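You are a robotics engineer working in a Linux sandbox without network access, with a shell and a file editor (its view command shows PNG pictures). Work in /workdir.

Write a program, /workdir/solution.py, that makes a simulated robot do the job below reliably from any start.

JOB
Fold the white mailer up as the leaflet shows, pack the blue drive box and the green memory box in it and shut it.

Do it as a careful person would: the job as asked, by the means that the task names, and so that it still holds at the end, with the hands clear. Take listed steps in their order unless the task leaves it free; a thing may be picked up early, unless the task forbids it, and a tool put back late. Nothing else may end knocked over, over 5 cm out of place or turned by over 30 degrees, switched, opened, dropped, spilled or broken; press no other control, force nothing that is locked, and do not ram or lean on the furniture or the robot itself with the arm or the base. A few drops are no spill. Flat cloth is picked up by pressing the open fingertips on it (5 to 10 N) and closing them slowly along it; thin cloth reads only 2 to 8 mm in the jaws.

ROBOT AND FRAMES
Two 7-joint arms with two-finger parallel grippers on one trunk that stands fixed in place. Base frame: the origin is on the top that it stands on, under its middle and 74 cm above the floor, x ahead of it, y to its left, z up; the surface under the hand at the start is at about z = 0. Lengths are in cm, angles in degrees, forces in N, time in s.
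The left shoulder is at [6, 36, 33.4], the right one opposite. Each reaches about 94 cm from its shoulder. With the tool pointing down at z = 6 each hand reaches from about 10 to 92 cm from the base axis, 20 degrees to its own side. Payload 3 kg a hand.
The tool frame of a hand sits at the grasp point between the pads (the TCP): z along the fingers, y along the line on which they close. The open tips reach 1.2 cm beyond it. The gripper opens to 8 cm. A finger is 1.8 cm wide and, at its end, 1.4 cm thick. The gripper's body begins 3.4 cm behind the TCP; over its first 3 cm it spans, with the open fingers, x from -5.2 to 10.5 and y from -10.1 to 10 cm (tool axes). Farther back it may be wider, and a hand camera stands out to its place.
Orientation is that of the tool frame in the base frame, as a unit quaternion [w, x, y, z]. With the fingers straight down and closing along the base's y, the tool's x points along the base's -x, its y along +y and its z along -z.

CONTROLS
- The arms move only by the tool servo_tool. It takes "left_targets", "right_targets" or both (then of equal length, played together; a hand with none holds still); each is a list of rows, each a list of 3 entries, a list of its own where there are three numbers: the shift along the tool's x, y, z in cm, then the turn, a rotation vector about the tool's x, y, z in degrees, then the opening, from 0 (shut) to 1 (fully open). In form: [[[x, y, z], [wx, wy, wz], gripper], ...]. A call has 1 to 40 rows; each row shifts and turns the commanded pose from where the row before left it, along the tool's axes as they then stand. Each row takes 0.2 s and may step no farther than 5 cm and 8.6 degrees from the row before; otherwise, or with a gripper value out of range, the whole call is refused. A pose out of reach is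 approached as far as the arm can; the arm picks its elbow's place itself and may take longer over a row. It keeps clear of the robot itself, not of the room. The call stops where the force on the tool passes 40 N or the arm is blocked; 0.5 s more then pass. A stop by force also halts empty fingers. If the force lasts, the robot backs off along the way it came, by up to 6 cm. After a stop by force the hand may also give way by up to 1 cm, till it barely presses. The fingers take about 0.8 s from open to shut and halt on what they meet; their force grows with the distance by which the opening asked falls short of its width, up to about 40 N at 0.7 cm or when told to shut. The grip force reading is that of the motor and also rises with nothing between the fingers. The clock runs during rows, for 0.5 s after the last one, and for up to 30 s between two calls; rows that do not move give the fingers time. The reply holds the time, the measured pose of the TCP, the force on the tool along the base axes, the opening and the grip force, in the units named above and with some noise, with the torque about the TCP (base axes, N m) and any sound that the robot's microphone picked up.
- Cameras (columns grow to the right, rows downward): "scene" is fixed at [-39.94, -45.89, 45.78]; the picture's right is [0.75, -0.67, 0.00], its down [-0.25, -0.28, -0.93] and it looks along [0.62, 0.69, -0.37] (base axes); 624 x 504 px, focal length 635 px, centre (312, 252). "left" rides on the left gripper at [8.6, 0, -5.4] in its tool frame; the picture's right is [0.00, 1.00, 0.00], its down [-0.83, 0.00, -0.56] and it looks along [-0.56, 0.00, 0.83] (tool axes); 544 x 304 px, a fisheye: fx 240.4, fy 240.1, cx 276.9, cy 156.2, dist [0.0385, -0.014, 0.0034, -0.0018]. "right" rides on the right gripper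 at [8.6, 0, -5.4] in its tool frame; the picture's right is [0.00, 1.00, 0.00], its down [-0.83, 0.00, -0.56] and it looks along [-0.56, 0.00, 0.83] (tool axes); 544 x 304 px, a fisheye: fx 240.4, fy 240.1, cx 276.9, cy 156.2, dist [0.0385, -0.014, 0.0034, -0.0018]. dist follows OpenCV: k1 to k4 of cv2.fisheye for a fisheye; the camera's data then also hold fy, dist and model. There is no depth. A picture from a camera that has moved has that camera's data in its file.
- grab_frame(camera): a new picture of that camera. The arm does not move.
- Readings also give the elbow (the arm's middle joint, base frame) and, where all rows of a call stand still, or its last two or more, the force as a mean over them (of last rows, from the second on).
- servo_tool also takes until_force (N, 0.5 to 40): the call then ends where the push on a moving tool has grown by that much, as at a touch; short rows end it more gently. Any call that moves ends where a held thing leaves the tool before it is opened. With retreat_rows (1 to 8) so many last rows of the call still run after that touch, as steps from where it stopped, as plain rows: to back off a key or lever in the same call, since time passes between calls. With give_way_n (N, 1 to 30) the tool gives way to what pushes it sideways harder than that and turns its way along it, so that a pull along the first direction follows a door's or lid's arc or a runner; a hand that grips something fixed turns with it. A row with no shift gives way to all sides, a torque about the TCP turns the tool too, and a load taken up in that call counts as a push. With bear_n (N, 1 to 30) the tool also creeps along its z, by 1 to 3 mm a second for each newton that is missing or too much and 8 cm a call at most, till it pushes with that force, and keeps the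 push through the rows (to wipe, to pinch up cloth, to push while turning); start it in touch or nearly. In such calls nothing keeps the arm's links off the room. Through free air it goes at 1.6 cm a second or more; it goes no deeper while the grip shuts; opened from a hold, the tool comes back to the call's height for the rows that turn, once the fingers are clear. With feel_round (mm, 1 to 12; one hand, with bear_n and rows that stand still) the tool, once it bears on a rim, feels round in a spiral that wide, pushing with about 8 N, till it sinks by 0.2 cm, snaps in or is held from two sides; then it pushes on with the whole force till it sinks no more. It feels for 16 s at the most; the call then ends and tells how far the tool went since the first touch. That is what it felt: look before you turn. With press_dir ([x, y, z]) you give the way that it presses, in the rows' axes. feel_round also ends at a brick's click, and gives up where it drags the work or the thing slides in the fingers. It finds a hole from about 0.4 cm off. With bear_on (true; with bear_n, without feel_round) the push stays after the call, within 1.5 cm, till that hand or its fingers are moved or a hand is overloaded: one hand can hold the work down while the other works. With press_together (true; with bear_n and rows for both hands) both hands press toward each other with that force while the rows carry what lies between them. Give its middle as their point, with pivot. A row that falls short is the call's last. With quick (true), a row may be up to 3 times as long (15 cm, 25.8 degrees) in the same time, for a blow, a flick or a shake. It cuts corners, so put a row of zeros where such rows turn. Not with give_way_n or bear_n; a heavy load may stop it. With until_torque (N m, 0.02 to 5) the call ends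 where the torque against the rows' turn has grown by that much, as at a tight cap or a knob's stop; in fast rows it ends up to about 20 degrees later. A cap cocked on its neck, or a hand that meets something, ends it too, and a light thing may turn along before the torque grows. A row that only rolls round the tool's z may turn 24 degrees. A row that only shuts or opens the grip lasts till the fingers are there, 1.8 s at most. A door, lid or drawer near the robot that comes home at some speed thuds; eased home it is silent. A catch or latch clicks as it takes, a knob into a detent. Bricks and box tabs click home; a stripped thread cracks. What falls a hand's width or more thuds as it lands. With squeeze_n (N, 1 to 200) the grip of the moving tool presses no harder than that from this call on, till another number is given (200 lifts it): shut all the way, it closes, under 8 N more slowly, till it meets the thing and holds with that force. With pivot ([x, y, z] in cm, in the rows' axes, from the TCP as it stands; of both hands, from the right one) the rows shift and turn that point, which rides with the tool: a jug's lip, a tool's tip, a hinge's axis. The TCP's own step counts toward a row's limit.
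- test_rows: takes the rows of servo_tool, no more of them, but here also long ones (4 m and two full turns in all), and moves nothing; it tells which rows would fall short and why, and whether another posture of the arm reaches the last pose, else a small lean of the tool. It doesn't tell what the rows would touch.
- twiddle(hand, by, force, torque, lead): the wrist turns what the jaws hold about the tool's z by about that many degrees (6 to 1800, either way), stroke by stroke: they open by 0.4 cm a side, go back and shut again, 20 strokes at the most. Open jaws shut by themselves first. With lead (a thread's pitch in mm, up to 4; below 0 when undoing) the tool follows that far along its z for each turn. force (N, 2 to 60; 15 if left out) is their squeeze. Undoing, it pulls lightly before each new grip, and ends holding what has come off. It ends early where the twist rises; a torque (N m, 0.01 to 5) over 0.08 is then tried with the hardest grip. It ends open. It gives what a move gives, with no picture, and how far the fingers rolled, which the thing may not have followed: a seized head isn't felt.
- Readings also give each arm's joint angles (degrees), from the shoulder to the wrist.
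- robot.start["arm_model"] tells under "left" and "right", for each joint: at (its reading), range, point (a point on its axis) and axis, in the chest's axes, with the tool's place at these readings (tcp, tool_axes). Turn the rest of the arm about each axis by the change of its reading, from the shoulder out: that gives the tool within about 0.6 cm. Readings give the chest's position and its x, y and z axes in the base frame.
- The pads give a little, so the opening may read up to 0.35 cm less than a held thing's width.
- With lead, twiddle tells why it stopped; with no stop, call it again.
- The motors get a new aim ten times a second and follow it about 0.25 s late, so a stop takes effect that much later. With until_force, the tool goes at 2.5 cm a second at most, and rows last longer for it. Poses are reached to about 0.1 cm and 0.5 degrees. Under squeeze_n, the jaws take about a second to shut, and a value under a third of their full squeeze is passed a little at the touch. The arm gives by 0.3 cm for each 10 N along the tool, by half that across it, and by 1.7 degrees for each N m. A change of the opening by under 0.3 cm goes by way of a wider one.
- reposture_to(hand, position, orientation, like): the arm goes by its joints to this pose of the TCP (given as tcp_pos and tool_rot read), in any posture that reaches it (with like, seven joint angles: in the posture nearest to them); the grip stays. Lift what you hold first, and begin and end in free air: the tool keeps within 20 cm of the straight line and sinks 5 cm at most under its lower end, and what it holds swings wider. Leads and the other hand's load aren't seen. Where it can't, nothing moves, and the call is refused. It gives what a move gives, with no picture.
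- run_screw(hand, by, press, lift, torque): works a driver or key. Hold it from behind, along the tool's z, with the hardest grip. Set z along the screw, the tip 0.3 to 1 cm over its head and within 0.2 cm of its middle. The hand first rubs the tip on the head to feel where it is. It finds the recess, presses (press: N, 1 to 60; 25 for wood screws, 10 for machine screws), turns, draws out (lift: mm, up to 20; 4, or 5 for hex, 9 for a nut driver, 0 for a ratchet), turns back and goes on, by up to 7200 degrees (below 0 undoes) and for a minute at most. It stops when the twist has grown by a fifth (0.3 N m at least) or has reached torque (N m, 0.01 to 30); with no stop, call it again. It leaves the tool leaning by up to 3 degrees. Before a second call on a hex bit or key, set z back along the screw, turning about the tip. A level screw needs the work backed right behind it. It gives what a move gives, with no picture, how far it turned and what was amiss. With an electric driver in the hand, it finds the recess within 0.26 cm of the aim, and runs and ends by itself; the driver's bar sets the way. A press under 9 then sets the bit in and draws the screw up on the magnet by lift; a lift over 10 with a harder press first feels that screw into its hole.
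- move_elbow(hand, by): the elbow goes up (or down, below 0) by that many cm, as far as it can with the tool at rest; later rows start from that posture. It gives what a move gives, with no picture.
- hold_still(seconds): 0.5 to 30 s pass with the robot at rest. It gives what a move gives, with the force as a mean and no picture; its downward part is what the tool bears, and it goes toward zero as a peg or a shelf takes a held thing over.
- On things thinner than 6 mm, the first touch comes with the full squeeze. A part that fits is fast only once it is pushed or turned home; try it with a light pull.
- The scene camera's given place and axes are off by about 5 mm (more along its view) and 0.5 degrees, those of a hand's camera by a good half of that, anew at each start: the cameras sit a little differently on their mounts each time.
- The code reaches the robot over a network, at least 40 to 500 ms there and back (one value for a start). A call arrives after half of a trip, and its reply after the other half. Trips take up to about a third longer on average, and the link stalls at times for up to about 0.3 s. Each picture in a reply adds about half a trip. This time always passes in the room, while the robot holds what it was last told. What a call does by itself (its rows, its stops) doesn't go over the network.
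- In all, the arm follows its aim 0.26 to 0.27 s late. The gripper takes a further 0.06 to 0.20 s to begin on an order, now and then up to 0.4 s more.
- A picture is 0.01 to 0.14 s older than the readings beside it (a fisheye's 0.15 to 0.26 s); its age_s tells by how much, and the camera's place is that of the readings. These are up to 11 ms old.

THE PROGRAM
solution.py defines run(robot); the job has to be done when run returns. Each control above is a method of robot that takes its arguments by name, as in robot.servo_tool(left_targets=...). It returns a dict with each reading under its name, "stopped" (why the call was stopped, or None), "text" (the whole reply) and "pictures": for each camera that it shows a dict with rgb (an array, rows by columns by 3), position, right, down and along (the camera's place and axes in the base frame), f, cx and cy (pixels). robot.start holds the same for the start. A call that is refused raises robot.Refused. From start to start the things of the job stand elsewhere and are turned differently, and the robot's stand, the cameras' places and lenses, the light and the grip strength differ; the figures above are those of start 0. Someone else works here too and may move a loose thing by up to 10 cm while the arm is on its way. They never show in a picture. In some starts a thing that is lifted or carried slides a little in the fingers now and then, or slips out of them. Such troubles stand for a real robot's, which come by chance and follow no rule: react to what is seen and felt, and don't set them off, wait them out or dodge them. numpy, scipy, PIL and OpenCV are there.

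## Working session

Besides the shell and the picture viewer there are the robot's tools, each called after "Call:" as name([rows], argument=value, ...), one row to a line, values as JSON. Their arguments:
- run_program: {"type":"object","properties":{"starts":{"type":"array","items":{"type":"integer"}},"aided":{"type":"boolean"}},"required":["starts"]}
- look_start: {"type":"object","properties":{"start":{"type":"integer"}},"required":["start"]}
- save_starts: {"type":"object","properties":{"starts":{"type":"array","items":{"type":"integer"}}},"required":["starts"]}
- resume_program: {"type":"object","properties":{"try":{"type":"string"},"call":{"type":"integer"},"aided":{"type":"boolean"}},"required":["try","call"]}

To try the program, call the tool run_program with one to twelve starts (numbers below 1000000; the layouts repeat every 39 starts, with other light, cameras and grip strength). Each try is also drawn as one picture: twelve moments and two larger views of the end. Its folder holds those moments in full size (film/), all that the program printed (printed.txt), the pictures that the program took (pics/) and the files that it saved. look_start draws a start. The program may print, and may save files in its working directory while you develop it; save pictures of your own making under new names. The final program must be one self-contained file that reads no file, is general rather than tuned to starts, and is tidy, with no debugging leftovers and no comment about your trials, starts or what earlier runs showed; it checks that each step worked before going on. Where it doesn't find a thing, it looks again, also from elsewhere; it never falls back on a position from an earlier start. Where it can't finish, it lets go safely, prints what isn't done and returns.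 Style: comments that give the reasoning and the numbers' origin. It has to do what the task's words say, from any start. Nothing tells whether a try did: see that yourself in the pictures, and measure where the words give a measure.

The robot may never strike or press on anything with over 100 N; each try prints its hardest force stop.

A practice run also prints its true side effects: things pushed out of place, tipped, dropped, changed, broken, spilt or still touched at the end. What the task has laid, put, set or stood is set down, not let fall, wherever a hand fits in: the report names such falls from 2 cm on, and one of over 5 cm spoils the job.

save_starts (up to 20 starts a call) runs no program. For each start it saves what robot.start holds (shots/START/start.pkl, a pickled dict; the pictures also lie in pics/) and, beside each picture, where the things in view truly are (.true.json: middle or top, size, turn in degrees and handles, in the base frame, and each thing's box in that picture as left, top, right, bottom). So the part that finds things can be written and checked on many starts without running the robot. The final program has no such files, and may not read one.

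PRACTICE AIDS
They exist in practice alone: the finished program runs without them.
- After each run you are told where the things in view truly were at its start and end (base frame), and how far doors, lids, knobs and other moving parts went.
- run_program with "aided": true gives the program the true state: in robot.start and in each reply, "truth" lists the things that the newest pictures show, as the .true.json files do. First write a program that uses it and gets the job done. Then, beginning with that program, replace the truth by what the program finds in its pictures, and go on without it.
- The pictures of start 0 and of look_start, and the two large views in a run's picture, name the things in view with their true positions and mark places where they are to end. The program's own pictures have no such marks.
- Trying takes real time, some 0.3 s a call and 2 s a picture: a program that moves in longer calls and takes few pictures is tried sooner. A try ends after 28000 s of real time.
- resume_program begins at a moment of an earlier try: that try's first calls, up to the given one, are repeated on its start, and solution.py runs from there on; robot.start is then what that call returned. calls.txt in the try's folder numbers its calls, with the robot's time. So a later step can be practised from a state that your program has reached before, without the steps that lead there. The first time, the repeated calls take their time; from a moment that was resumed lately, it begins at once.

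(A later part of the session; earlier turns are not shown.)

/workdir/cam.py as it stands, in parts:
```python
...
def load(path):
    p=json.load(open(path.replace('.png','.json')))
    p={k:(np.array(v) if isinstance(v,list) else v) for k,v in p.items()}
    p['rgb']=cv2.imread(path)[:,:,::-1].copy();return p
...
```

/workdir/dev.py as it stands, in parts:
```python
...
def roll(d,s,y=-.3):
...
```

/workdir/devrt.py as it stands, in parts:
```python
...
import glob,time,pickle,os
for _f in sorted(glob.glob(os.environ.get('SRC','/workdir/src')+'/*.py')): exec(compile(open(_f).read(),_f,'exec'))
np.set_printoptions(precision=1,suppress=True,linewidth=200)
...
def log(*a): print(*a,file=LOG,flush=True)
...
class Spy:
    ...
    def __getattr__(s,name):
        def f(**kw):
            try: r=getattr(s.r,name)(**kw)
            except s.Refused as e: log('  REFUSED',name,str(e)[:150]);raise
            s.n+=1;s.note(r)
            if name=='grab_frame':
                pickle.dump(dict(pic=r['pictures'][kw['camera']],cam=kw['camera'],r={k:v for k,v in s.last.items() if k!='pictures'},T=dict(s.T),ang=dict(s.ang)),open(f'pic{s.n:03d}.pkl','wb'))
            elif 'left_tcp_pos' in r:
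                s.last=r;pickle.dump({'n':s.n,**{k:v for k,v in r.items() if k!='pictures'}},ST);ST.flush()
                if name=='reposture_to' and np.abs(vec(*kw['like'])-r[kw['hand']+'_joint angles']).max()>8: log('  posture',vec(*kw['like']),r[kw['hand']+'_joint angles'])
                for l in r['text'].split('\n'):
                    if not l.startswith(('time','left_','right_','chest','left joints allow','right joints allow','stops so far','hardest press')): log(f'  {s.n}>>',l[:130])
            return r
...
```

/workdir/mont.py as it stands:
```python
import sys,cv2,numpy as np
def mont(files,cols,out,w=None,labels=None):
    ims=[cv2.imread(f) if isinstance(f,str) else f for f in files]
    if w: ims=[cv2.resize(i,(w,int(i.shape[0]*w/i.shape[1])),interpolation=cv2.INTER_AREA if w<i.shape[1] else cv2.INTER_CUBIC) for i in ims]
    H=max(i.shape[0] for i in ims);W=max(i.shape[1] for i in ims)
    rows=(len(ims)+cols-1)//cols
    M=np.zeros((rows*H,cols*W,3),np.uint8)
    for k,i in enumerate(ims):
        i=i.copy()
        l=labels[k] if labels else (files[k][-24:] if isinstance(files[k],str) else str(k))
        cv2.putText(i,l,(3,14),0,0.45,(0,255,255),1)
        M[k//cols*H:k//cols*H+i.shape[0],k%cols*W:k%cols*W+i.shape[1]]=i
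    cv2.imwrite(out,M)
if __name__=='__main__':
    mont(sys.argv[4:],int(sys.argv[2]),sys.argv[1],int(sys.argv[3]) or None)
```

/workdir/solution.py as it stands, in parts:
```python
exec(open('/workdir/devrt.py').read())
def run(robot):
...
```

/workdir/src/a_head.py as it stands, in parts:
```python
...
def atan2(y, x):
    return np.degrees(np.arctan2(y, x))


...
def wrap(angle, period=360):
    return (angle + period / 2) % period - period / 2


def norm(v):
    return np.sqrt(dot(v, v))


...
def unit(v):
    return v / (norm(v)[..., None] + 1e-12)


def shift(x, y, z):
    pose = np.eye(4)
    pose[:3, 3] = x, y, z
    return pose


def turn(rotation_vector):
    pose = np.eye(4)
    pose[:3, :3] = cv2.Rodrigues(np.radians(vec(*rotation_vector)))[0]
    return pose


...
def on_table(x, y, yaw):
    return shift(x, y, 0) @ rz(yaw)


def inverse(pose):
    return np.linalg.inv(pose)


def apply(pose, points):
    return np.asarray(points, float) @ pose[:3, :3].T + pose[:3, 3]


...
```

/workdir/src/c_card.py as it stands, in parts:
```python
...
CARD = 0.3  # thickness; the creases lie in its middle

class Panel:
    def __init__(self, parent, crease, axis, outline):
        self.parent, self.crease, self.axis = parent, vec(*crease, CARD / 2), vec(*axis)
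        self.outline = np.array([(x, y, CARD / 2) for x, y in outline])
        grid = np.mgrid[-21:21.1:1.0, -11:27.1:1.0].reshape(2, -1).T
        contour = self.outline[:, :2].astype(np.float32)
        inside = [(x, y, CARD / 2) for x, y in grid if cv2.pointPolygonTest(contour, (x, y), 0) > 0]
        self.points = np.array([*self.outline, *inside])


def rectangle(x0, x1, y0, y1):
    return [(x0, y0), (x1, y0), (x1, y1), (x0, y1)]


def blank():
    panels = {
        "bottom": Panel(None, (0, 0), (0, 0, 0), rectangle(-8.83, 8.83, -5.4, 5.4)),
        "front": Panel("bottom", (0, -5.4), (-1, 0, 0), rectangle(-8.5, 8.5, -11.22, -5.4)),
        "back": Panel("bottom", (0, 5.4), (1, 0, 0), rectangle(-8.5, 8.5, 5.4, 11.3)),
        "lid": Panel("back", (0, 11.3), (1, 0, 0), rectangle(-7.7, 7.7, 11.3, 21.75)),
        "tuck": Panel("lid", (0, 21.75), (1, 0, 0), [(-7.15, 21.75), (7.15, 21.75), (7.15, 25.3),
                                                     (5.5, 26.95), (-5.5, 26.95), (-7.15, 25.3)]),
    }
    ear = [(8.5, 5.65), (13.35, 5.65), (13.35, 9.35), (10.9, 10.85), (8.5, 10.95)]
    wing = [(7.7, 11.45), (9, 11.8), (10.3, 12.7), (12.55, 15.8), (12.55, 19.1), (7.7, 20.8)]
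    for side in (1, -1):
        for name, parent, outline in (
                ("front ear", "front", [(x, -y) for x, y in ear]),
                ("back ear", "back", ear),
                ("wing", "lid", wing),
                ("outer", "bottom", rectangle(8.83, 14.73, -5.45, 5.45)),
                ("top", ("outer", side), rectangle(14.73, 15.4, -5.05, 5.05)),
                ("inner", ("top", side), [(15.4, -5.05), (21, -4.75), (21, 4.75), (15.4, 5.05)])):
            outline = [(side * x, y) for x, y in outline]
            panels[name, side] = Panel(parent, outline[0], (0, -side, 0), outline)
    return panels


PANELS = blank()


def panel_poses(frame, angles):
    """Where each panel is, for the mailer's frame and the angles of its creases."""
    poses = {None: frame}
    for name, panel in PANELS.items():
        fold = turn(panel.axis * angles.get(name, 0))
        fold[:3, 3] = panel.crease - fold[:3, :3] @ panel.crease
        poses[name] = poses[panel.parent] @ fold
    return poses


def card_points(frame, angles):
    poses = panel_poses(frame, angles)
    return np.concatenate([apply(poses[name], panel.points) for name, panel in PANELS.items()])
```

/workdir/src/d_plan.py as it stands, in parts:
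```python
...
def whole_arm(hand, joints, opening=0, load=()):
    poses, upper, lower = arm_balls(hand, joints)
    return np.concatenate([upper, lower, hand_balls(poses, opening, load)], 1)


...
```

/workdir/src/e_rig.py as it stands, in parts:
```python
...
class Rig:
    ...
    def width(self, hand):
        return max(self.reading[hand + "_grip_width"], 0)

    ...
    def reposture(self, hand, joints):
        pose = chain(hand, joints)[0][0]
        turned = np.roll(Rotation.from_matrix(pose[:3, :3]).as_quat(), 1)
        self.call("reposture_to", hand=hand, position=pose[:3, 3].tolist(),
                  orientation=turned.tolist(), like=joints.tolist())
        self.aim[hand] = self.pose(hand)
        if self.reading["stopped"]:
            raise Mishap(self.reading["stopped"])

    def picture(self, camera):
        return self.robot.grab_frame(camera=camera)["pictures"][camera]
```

View /tmp/m.png

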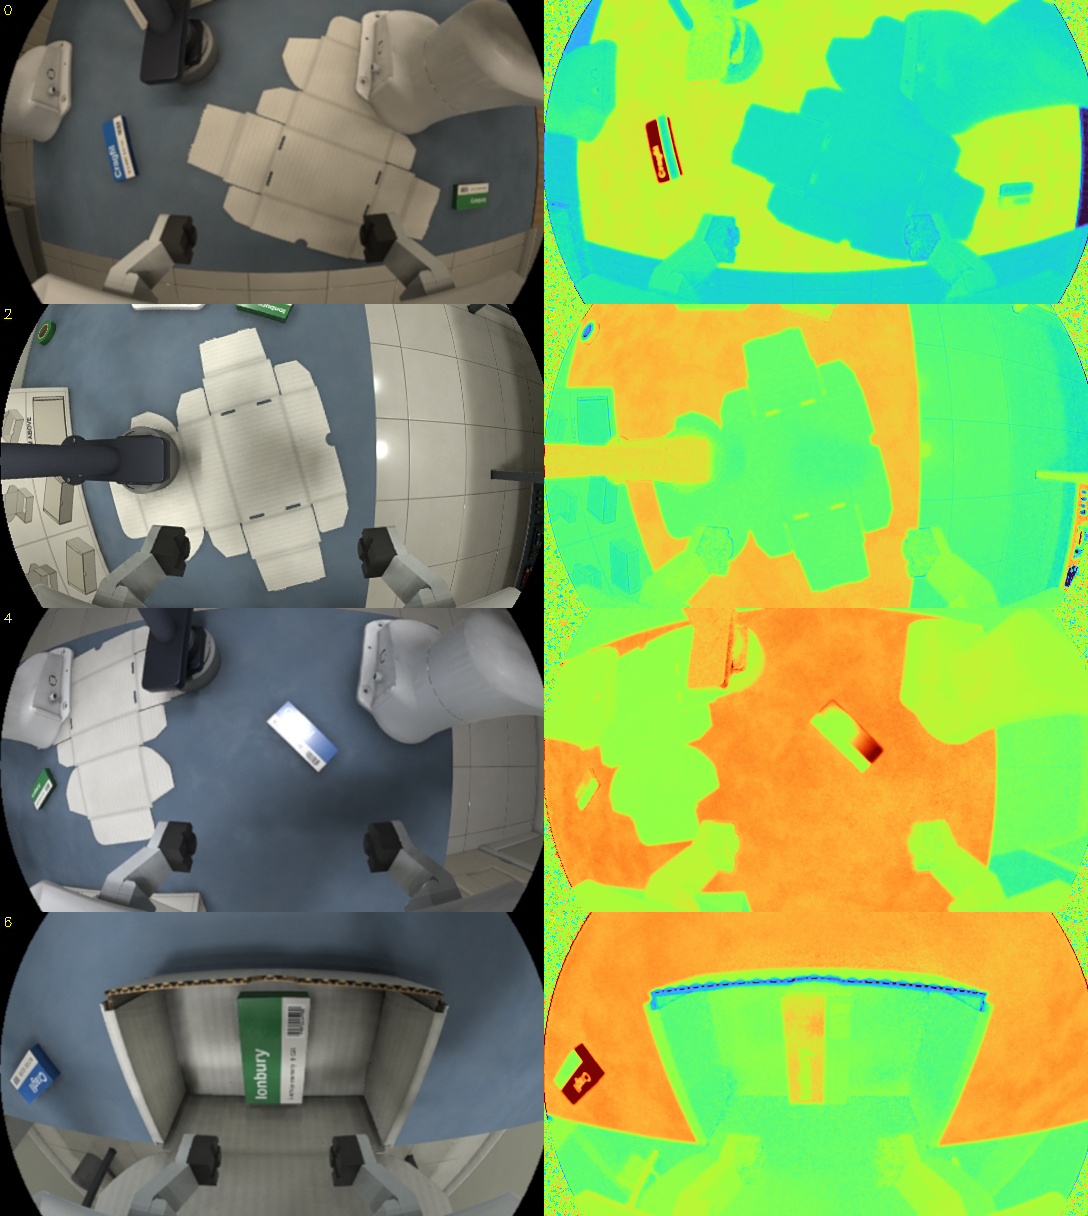

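```bash
cd /workdir; python - <<'E'
import re
s=open('src/c_card.py').read()
a=s.index('class Panel');b=s.index('def rectangle')
s=s[:a]+'''class Panel:
    """A flat convex slab that turns on its parent about a crease."""

    def __init__(self, outline, parent=None, crease=(0, 0), axis=(0, 0, 0), thickness=CARD):
        self.parent, self.axis, self.half = parent, vec(*axis), thickness / 2
        self.crease = vec(*crease, self.half)
        corners = np.array([(x, y, self.half) for x, y in outline])
        rim = []  # points along the outline, each with its tangent and its outward normal
        for a, b in zip(corners, np.roll(corners, -1, 0)):
            outward = np.cross(unit(b - a), (0, 0, 1))
            outward *= np.sign(outward @ (a - corners.mean(0)))
            rim += [(point, unit(b - a), outward)
                    for point in np.linspace(a, b, int(norm(b - a) / 0.6) + 1, endpoint=False)]
        self.rim, self.tangents, self.outward = np.array(rim).transpose(1, 0, 2)
        grid = np.mgrid[-21:22, -11:28, self.half:self.half + 0.5].reshape(3, -1).T
        inside = np.all(dot(grid[:, None] - self.rim, self.outward) < 0, 1)
        self.points = np.concatenate([self.rim, grid[inside]])


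'''+s[b:]
a=s.index('def blank');
s=s[:a]+'''def blank():
    tuck = [(-7.15, 21.75), (7.15, 21.75), (7.15, 25.3), (5.5, 26.95), (-5.5, 26.95), (-7.15, 25.3)]
    panels = {
        "bottom": Panel(rectangle(-8.83, 8.83, -5.4, 5.4)),
        "front": Panel(rectangle(-8.5, 8.5, -11.22, -5.4), "bottom", (0, -5.4), (-1, 0, 0)),
        "back": Panel(rectangle(-8.5, 8.5, 5.4, 11.3), "bottom", (0, 5.4), (1, 0, 0)),
        "lid": Panel(rectangle(-7.7, 7.7, 11.3, 21.75), "back", (0, 11.3), (1, 0, 0)),
        "tuck": Panel(tuck, "lid", (0, 21.75), (1, 0, 0)),
    }
    ear = [(8.5, 5.65), (13.35, 5.65), (13.35, 9.35), (10.9, 10.85), (8.5, 10.95)]
    wing = [(7.7, 11.45), (9, 11.8), (10.3, 12.7), (12.55, 15.8), (12.55, 19.1), (7.7, 20.8)]
    for side in (1, -1):
        for name, parent, outline in (
                ("front ear", "front", [(x, -y) for x, y in ear]),
                ("back ear", "back", ear),
                ("wing", "lid", wing),
                ("outer", "bottom", rectangle(8.83, 14.73, -5.45, 5.45)),
                ("top", ("outer", side), rectangle(14.73, 15.4, -5.05, 5.05)),
                ("inner", ("top", side), [(15.4, -5.05), (21, -4.75), (21, 4.75), (15.4, 5.05)])):
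            outline = [(side * x, y) for x, y in outline]
            panels[name, side] = Panel(outline, parent, outline[0], (0, -side, 0))
    return panels


BLANK = blank()
BOX_SIZE = {"blue": (10.5, 4.5, 1.6), "green": (8.8, 4.6, 1.6)}
BOXES = {colour: {"box": Panel(rectangle(-a / 2, a / 2, -b / 2, b / 2), thickness=height)}
         for colour, (a, b, height) in BOX_SIZE.items()}


class Body:
    """The mailer or a box as it is believed to be: its frame and the angles of its creases."""

    def __init__(self, panels, frame, angles=None):
        self.panels, self.frame = panels, frame
        self.angles = {name: 0.0 for name in panels} | (angles or {})
        self.poses = {None: frame}
        for name, panel in panels.items():
            fold = turn(panel.axis * self.angles[name])
            fold[:3, 3] = panel.crease - fold[:3, :3] @ panel.crease
            self.poses[name] = self.poses[panel.parent] @ fold

    def at(self, frame):
        return Body(self.panels, frame, self.angles)

    def moved(self, x, y, yaw):
        return self.at(self.frame @ on_table(x, y, yaw))

    def folded(self, angles):
        return Body(self.panels, self.frame, self.angles | angles)

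    def points(self):
        return np.concatenate([apply(self.poses[name], panel.points)
                               for name, panel in self.panels.items()])


'''
open('src/c_card.py','w').write(s)
E
cat > src/f_see.py <<'E'
# ---------------------------------------------------------------- seeing
# The table is grey-blue, and ratios of colours do not change in shadows.  So things are found
# by their outlines against the table's colour, and models are fitted to these outlines.

CAMERA_MOUNT = shift(8.6, 0, -5.4) @ ry(-34) @ rz(90)  # in the tool frame; x right, y down
GRID = np.mgrid[-30:71.0, -75:76.0, 0:1.0][..., 0].transpose(1, 2, 0)  # the table, cm by cm


def sample(image, pixels):
    pixels = np.asarray(pixels, np.float32)
    flat = pixels.reshape(len(pixels), -1, 2)
    return cv2.remap(image, flat, None, cv2.INTER_LINEAR).reshape(pixels.shape[:-1])


def disc(radius):
    return cv2.getStructuringElement(cv2.MORPH_ELLIPSE, (2 * radius + 1,) * 2)


class Camera:
    """What is learnt about a hand's camera: its mounting error and its colour of the table."""

    def __init__(self):
        self.error, self.table_hue = np.eye(4), None


class View:
    """One picture of a hand's camera, with the parts of the robot that hide things in it."""

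    def __init__(self, picture, camera, balls):
        self.picture, self.camera = picture, camera
        self.stated = np.eye(4)
        self.stated[:3] = np.array([picture[k] for k in ("right", "down", "along", "position")]).T
        self.rgb = cv2.GaussianBlur(picture["rgb"].astype(np.float32), (0, 0), 0.7) + 4
        red, green, blue = np.log(self.rgb).transpose(2, 0, 1)
        self.hue = np.stack([blue - red, green - (blue + red) / 2], -1)
        rays = self.rays()
        self.ground = self.stated[:3, 3] - rays * self.stated[2, 3] / np.minimum(rays[..., 2:], -0.05)
        # The picture's circle ends 60 degrees off its axis.
        self.clear = rays @ self.stated[:3, 2] > cos(57)
        for ball in balls:
            toward = ball[:3] - self.stated[:3, 3]
            self.clear &= rays @ toward < np.sqrt(max(toward @ toward - ball[3] ** 2, 0)) + (
                99 if norm(toward) < ball[3] + 3 else 0)

    def rays(self):
        p = self.picture
        rows, columns = np.indices(self.rgb.shape[:2])
        x, y = (columns - p["cx"]) / p["f"], (rows - p["cy"]) / p["fy"]
        radius = np.hypot(x, y) + 1e-9
        angles = np.linspace(0, 1.4, 200)
        angle = np.interp(radius, self.distorted(angles), angles)
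        rays = np.stack([x / radius * np.sin(angle), y / radius * np.sin(angle), np.cos(angle)], -1)
        return rays @ self.stated[:3, :3].T

    def distorted(self, angle):
        return angle * np.polyval([*self.picture["dist"][::-1], 1], angle ** 2)

    def project(self, points):
        p, pose = self.picture, self.stated @ self.camera.error
        local = (points - pose[:3, 3]) @ pose[:3, :3]
        radius = norm(local[..., :2]) + 1e-9
        scale = self.distorted(np.minimum(np.arctan2(radius, local[..., 2]), 1.45)) / radius
        return local[..., :2] * scale[..., None] * (p["f"], p["fy"]) + (p["cx"], p["cy"])

    def table_hues(self):
        """Hues of what lies in the strip ahead of the robot, most of which is table."""
        strip = (np.abs(self.ground[..., 0] - 19) < 14) & (np.abs(self.ground[..., 1]) < 40)
        return self.hue[strip & self.clear]

    def classify(self):
        blue, green = self.camera.table_hue
        self.off = self.hue - self.camera.table_hue
        # White card lies 0.3 off the table's hue, and the table varies by 0.04.
        self.thing = np.clip((norm(self.off) - 0.07) / 0.14, 0, 1).astype(np.float32)
        # This measure is linear in the light, so blur does not shift its edges.
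        table = unit(np.exp(vec(-blue / 2, green, blue / 2)))
        self.contrast = norm(self.rgb - dot(self.rgb, table)[..., None] * table).astype(np.float32)
        self.evidence = (2 * self.thing - 1) * self.clear
        return self

    def coloured(self, colour):
        """Pixels with the print of the blue or the green box."""
        if colour == "green":
            return (self.off[..., 1] > 0.2) & self.clear
        return (self.off[..., 0] > 0.35) & (self.rgb[..., 2] > 1.15 * self.rgb[..., 1]) & self.clear

    def cover(self, body):
        mask = np.zeros(self.clear.shape, np.uint8)
        for name, panel in body.panels.items():
            layers = np.linspace(-panel.half, panel.half, 2 + int(panel.half * 5))
            rims = apply(body.poses[name], panel.rim + np.outer(layers, (0, 0, 1))[:, None])
            for rim in np.round(self.project(rims) * 8).astype(np.int32):
                cv2.fillPoly(mask, [rim], 1, shift=3)
        return mask

    def edges(self, body, reach):
        """Pair points on the body's outline with the edges seen within `reach` cm of them."""
        index, local, world, across = [], [], [], []
        for k, (name, panel) in enumerate(body.panels.items()):
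            pose = body.poses[name]
            sight = apply(inverse(pose), self.stated[:3, 3]) - panel.rim
            normal = unit(np.cross(panel.tangents, sight))
            normal *= np.where(dot(normal, panel.outward) < 0, -1, 1)[:, None]
            points = panel.rim + np.outer(np.sign(normal[:, 2]), (0, 0, panel.half))
            index.append([k] * len(points))
            local.append(points)
            world.append(apply(pose, points))
            across.append(normal @ pose[:3, :3].T)
        index, local, world, across = map(np.concatenate, (index, local, world, across))
        pixels = self.project(world)
        across = (self.project(world + 0.01 * across) - pixels) / 0.01
        scale, across = norm(across) + 1e-6, unit(across)
        steps = np.arange(-26, 27.0)
        ray = pixels[:, None] + across[:, None] * steps[:, None]
        cover, clear, thing, contrast = (sample(image.astype(np.float32), ray) for image in (
            self.cover(body), self.clear, self.thing, self.contrast))
        outline = (cover[:, 29:33].max(1) == 0) & (clear[:, 24:31].min(1) > 0.9)
        # An edge has the thing on its inner side and the table 3 to 4 pixels farther out.
        fall = contrast[:, 3:-5] - contrast[:, 5:-3]
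        steps = steps[4:-4]
        is_edge = ((thing[:, 3:-5] > 0.6) & (np.maximum(thing[:, 7:-1] - 0.3, thing[:, 8:]) < 0.4)
                   & (np.minimum(clear[:, 2:-6], clear[:, 8:]) > 0.9)
                   & (np.abs(steps) <= np.maximum(reach * scale, 2)[:, None]))
        best = np.argmax(fall * is_edge, 1)
        weight = np.maximum(fall, 1e-6) ** 2 * (np.abs(steps - steps[best][:, None]) <= 2)
        found = pixels + across * (weight @ steps / weight.sum(1))[:, None]
        keep = outline & is_edge.any(1)
        return index[keep], local[keep], found[keep], across[keep], outline.sum()


def refine(model, spread, views, reaches=(1.5, 0.8, 0.4)):
    """Fit model(values), a body, to the edges in the views.  `spread` tells how far each value
    may be from zero.  Returns the body and the share of its outline that was seen."""
    spread = vec(*spread)
    values = 0 * spread

    def misses(values, matches):
        body = model(values)
        poses = np.array([body.poses[name] for name in body.panels])
        result = []
        for view, (index, local, found, across, _) in zip(views, matches):
            world = np.einsum("nij,nj->ni", poses[index, :3, :3], local) + poses[index, :3, 3]
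            result.append(dot(view.project(world) - found, across))
        return np.concatenate(result)

    for reach in reaches:
        matches = [view.edges(model(values), reach) for view in views]
        for _ in range(3):  # Gauss-Newton, with little weight on edges that do not belong
            miss = misses(values, matches)
            slope = np.array([(misses(values + step, matches) - miss) / 0.01
                              for step in np.diag(0.01 * spread)])
            weight = 0.3 / (1 + (miss / (3 * reach)) ** 2)
            values = values - spread * np.linalg.solve(
                slope * weight @ slope.T + np.eye(len(values)),
                slope * weight @ miss + values / spread)
    seen = np.sum(np.abs(misses(values, matches)) < 2.5)
    return model(values), seen / max(sum(match[-1] for match in matches), 20)


def climb(score, body, size):
    """Shift and turn the body, in ever smaller steps, for as long as its score rises."""
    best = score(body)
    while size > 0.3:
        steps = np.diag(vec(1, 1, 3) * size)
        tries = [body.moved(*step) for step in (*steps, *-steps)]
        scores = [score(other) for other in tries]
        if max(scores) > best:
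            best, body = max(scores), tries[np.argmax(scores)]
        else:
            size /= 2
    return body


def plan_view(views, image_of, height=0):
    """Mean over the views of image_of(view), seen from above on GRID, and where it was seen."""
    total = count = 0
    for view in views:
        pixels = view.project(GRID + (0, 0, height))
        clear = sample(view.clear.astype(np.float32), pixels) > 0.99
        total = total + clear * sample(image_of(view).astype(np.float32), pixels)
        count = count + clear
    return (total / np.maximum(count, 1)).astype(np.float32), count > 0


def footprint(points, margin):
    mask = np.zeros(GRID.shape[:2], np.uint8)
    cells = np.round(points[:, :2] - GRID[0, 0, :2]).astype(int)
    mask[tuple(np.clip(cells, 0, np.subtract(mask.shape, 1)).T)] = 1
    return cv2.dilate(mask, disc(margin)) > 0


def find_blank(views):
    """Slide the flat blank's shape, with a rim of table round it, over the whole plan view."""
    plan = np.pad(plan_view(views, lambda view: view.evidence)[0], 31)
    best = (-np.inf,)
    for yaw in range(0, 360, 4):
        shape = np.zeros((63, 63), np.uint8)
        for panel in BLANK.values():
            rim = apply(rz(yaw), panel.rim)[:, 1::-1] + 31
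            cv2.fillPoly(shape, [np.round(rim * 8).astype(np.int32)], 1, shift=3)
        rim = cv2.dilate(shape, disc(3)) - shape
        template = (shape / shape.sum() - rim / rim.sum()).astype(np.float32)
        scores = cv2.matchTemplate(plan, template, cv2.TM_CCORR)
        x, y, _ = GRID.reshape(-1, 3)[scores.argmax()]
        best = max(best, (scores.max(), x, y, yaw))
    return Body(BLANK, on_table(*best[1:]))


def calibrate(mailer, views, cameras):
    """The blank lies still while the cameras move, which reveals how they sit on their mounts."""
    def model(values):
        for camera, error in zip(cameras, values[3:].reshape(-1, 6)):
            camera.error = shift(*error[:3]) @ turn(error[3:])
        return mailer.moved(*values[:3])

    return refine(model, [3, 3, 8] + [0.3] * 6 * len(cameras), views, (2, 1, 0.5, 0.4))


def find_box(colour, views, others, allowed):
    """The box of this colour, lying flat somewhere in the allowed cells of GRID, or None."""
    plan = plan_view(views, lambda view: view.coloured(colour), 1.2)[0] * allowed
    plan = cv2.blur(plan, (5, 5))
    if plan.max() < 0.12:  # the coloured half of the top fills about half of such a window
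        return None
    x, y, _ = GRID.reshape(-1, 3)[plan.argmax()]
    views = sorted(views, key=lambda view: norm(view.stated[:3, 3] - (x, y, 0)))
    views = [view for view in views
             if sample(view.clear.astype(np.float32), view.project(vec(x, y, 1)[None]))[0]][:3]
    gains = []
    for view in views:
        gain = view.evidence.copy()
        for other in others:
            gain[(view.cover(other) > 0) & (gain > 0)] = 0
        gains.append(gain + 2 * view.coloured(colour))

    def score(box):
        return sum(cv2.sumElems(gain * view.cover(box))[0] for view, gain in zip(views, gains))

    tries = [Body(BOXES[colour], on_table(x, y, yaw) @ shift(0, 0.8, 0)) for yaw in range(0, 360, 15)]
    box = climb(score, max(tries, key=score), 2)
    box, seen = refine(lambda values: box.moved(*values), (1, 1, 6), views, (0.8, 0.4))
    return box if seen > 0.4 else None


E
cat > vt.py <<'E'
import os;os.chdir('/tmp');exec(open('/workdir/devrt.py').read());os.chdir('/workdir')
def mkview(d,cams):
    r=d['r'];b=[whole_arm(h,vec(*r[h+'_joint angles']),r[h+'_grip_width'])[0] for h in HANDS]
    b=np.concatenate([*b,FIXED_BALLS]);b[:,3]*=1.15
    return View(d['pic'],cams[d['cam']],b)
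def err(body,t,per=360):
    F=body.frame;return (F[:2,3]-t['centre'][:2]).round(2).tolist(),round(float(wrap(atan2(F[1,0],F[0,0])-t['yaw'],per)),1)
def overlay(v,*bodies):
    im=v.picture['rgb'][:,:,::-1].copy();im[~v.clear]=im[~v.clear]*[.6,.6,1]
    for b in bodies:
        for n,p in b.panels.items(): cv2.polylines(im,[np.round(v.project(apply(b.poses[n],p.rim))*8).astype(np.int32)],1,(0,200,0),1,cv2.LINE_AA,3)
        for q in v.edges(b,.4)[2]: cv2.circle(im,tuple(np.round(q).astype(int).tolist()),1,(0,0,255),-1)
    return im
E
cat > t.py <<'E'
from vt import *
from mont import mont
ims=[]
for run in sorted(glob.glob('runs/070*')):
    D=[pickle.load(open(f,'rb')) for f in sorted(glob.glob(run+'/pic*.pkl'))];T=D[-1]['T'];D=[D[i] for i in(0,1,2,3,5,6)]
    t=time.time();cams={h:Camera() for h in HANDS};V=[mkview(d,cams) for d in D]
    for c in cams.values():
        H=np.concatenate([v.table_hues() for v in V if v.camera is c]);c.table_hue=np.median(H[H[:,0]>np.percentile(H[:,0],85)-.12],0)
    for v in V: v.classify()
    t1=time.time();b=find_blank(V);t2=time.time();m,seen=calibrate(b,V,cams.values());t3=time.time()
    B=[find_box(c,V,[m],(GRID[...,0]>-8)&(GRID[...,0]<48)) for c in BOXES]
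    print(run[9:],err(b,T['white mailer']),err(m,T['white mailer']),round(seen,2),[err(x,T[n],180) for x,n in zip(B,('blue drive box','green memory box'))],np.diff([t,t1,t2,t3,time.time()]),[c.error[:3,3].round(2).tolist() for c in cams.values()])
    ims.append(overlay(V[2],m,*B))
mont(ims[2:],2,'/tmp/m.png')
E
python t.py
```

```text
Traceback (most recent call last):
  File "/workdir/t.py", line 12, in <module>
    print(run[9:],err(b,T['white mailer']),err(m,T['white mailer']),round(seen,2),[err(x,T[n],180) for x,n in zip(B,('blue drive box','green memory box'))],np.diff([t,t1,t2,t3,time.time()]),[c.error[:3,3].round(2).tolist() for c in cams.values()])
                                                                                   ~~~^^^^^^^^^^^^
  File "/workdir/vt.py", line 7, in err
    F=body.frame;return (F[:2,3]-t['centre'][:2]).round(2).tolist(),round(float(wrap(atan2(F[1,0],F[0,0])-t['yaw'],per)),1)
      ^^^^^^^^^^
AttributeError: 'NoneType' object has no attribute 'frame'
```

View /tmp/m.png

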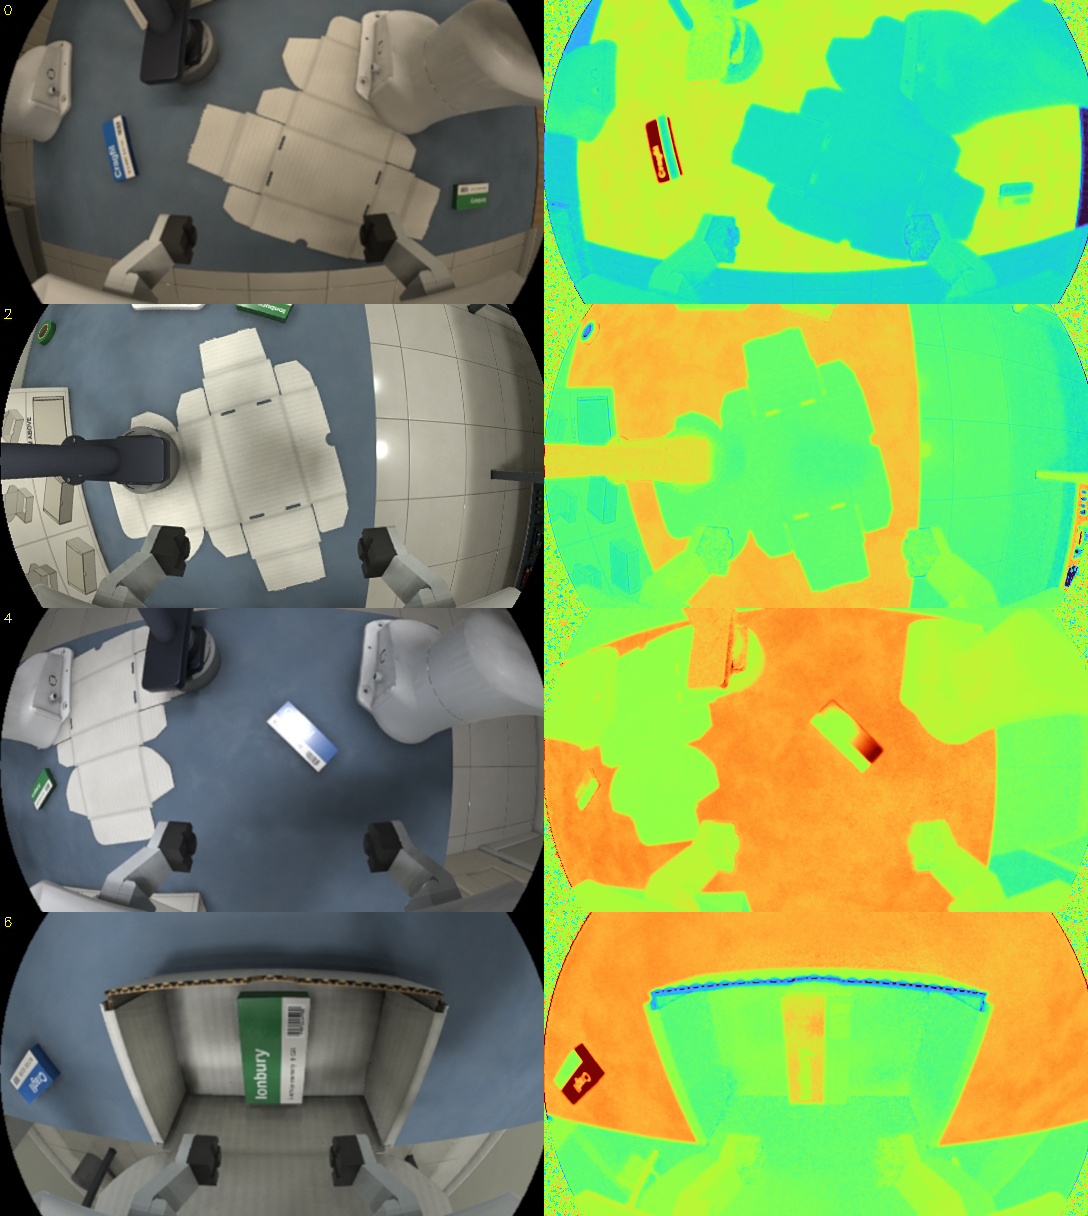

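```bash
cd /workdir; ls; wc -l src/*
```

```text
__pycache__
arms.py
cam.py
dev.py
devrt.py
last.sh
lay.py
model.py
mont.py
pics
plan.py
runs
search.py
shots
solution.py
src
start0
t.py
t2.py
view.py
vt.py
  106 src/a_head.py
   87 src/b_arm.py
   87 src/c_card.py
  164 src/d_plan.py
   87 src/e_rig.py
  244 src/f_see.py
  775 total
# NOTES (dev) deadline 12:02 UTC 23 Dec
## Geometry, mailer frame M (x right, y toward lid; yaw = truth yaw), cm, card 0.3 thick, hinges at z=.15
base 17.6x10.8; front hinge y=-5.4 to -11.22 (notch r1); back hinge 5.4; lid hinge 11.3; tuck hinge 21.75 to 26.95 (x+-7.15); lid x+-7.7, wings to 12.55 (y15.8..19.1 at tip)
ears hinge x=8.5 to 13.35; outer hinge 8.83, top 14.73, inner 15.4 to 20.9 (+tabs 21.15); slots x=8.08,|y|1.7..3.9
leaflet: 2 front/back up, 3 ears in, 4 sides up, 5 roll over, 6 wings+tuck in, 7 shut
Families: A yaw~-90 (lid away, centre x4-14,|y|8-19, leaflet centre x45-58, 42x19x26.5 leaning back); B yaw~+90 (lid to post, table edge x~41, leaflet behind). Flat blank may lie UNDER post (r5 at origin)/arm bases.
blue 10.5x4.5x1.6, green 8.8x4.6x1.6
## Hand (tool axes): finger x+-.89 (1.07 at z-3), outer y 1.34 (z>-.5) 1.63(-1) 2.03(-1.5) 2.4(-2.5); body from z-3.4: x+-1.8 y+-10.1; black box x to -5.2 z<-4.4; camera x 9.7(z-5)..10.9(-7); wrist r4.4
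joint 7 centred when camera points outward (left: +y, right: -y), +-164
## Behaviour
commanded pose persists across calls; any stop relaxes BOTH hands (cmd lies on row line). stiffness 33N/cm along, ~25-30 N/cm sideways seen. servo_tool gives no pictures. truth lists parts seen in newest pic of each camera, with current values.
friction lift of edge works (push 5-7N on edge, move on arc). crease set = .655*max-7.7deg, no creep; ear force ~1N at 4cm
```

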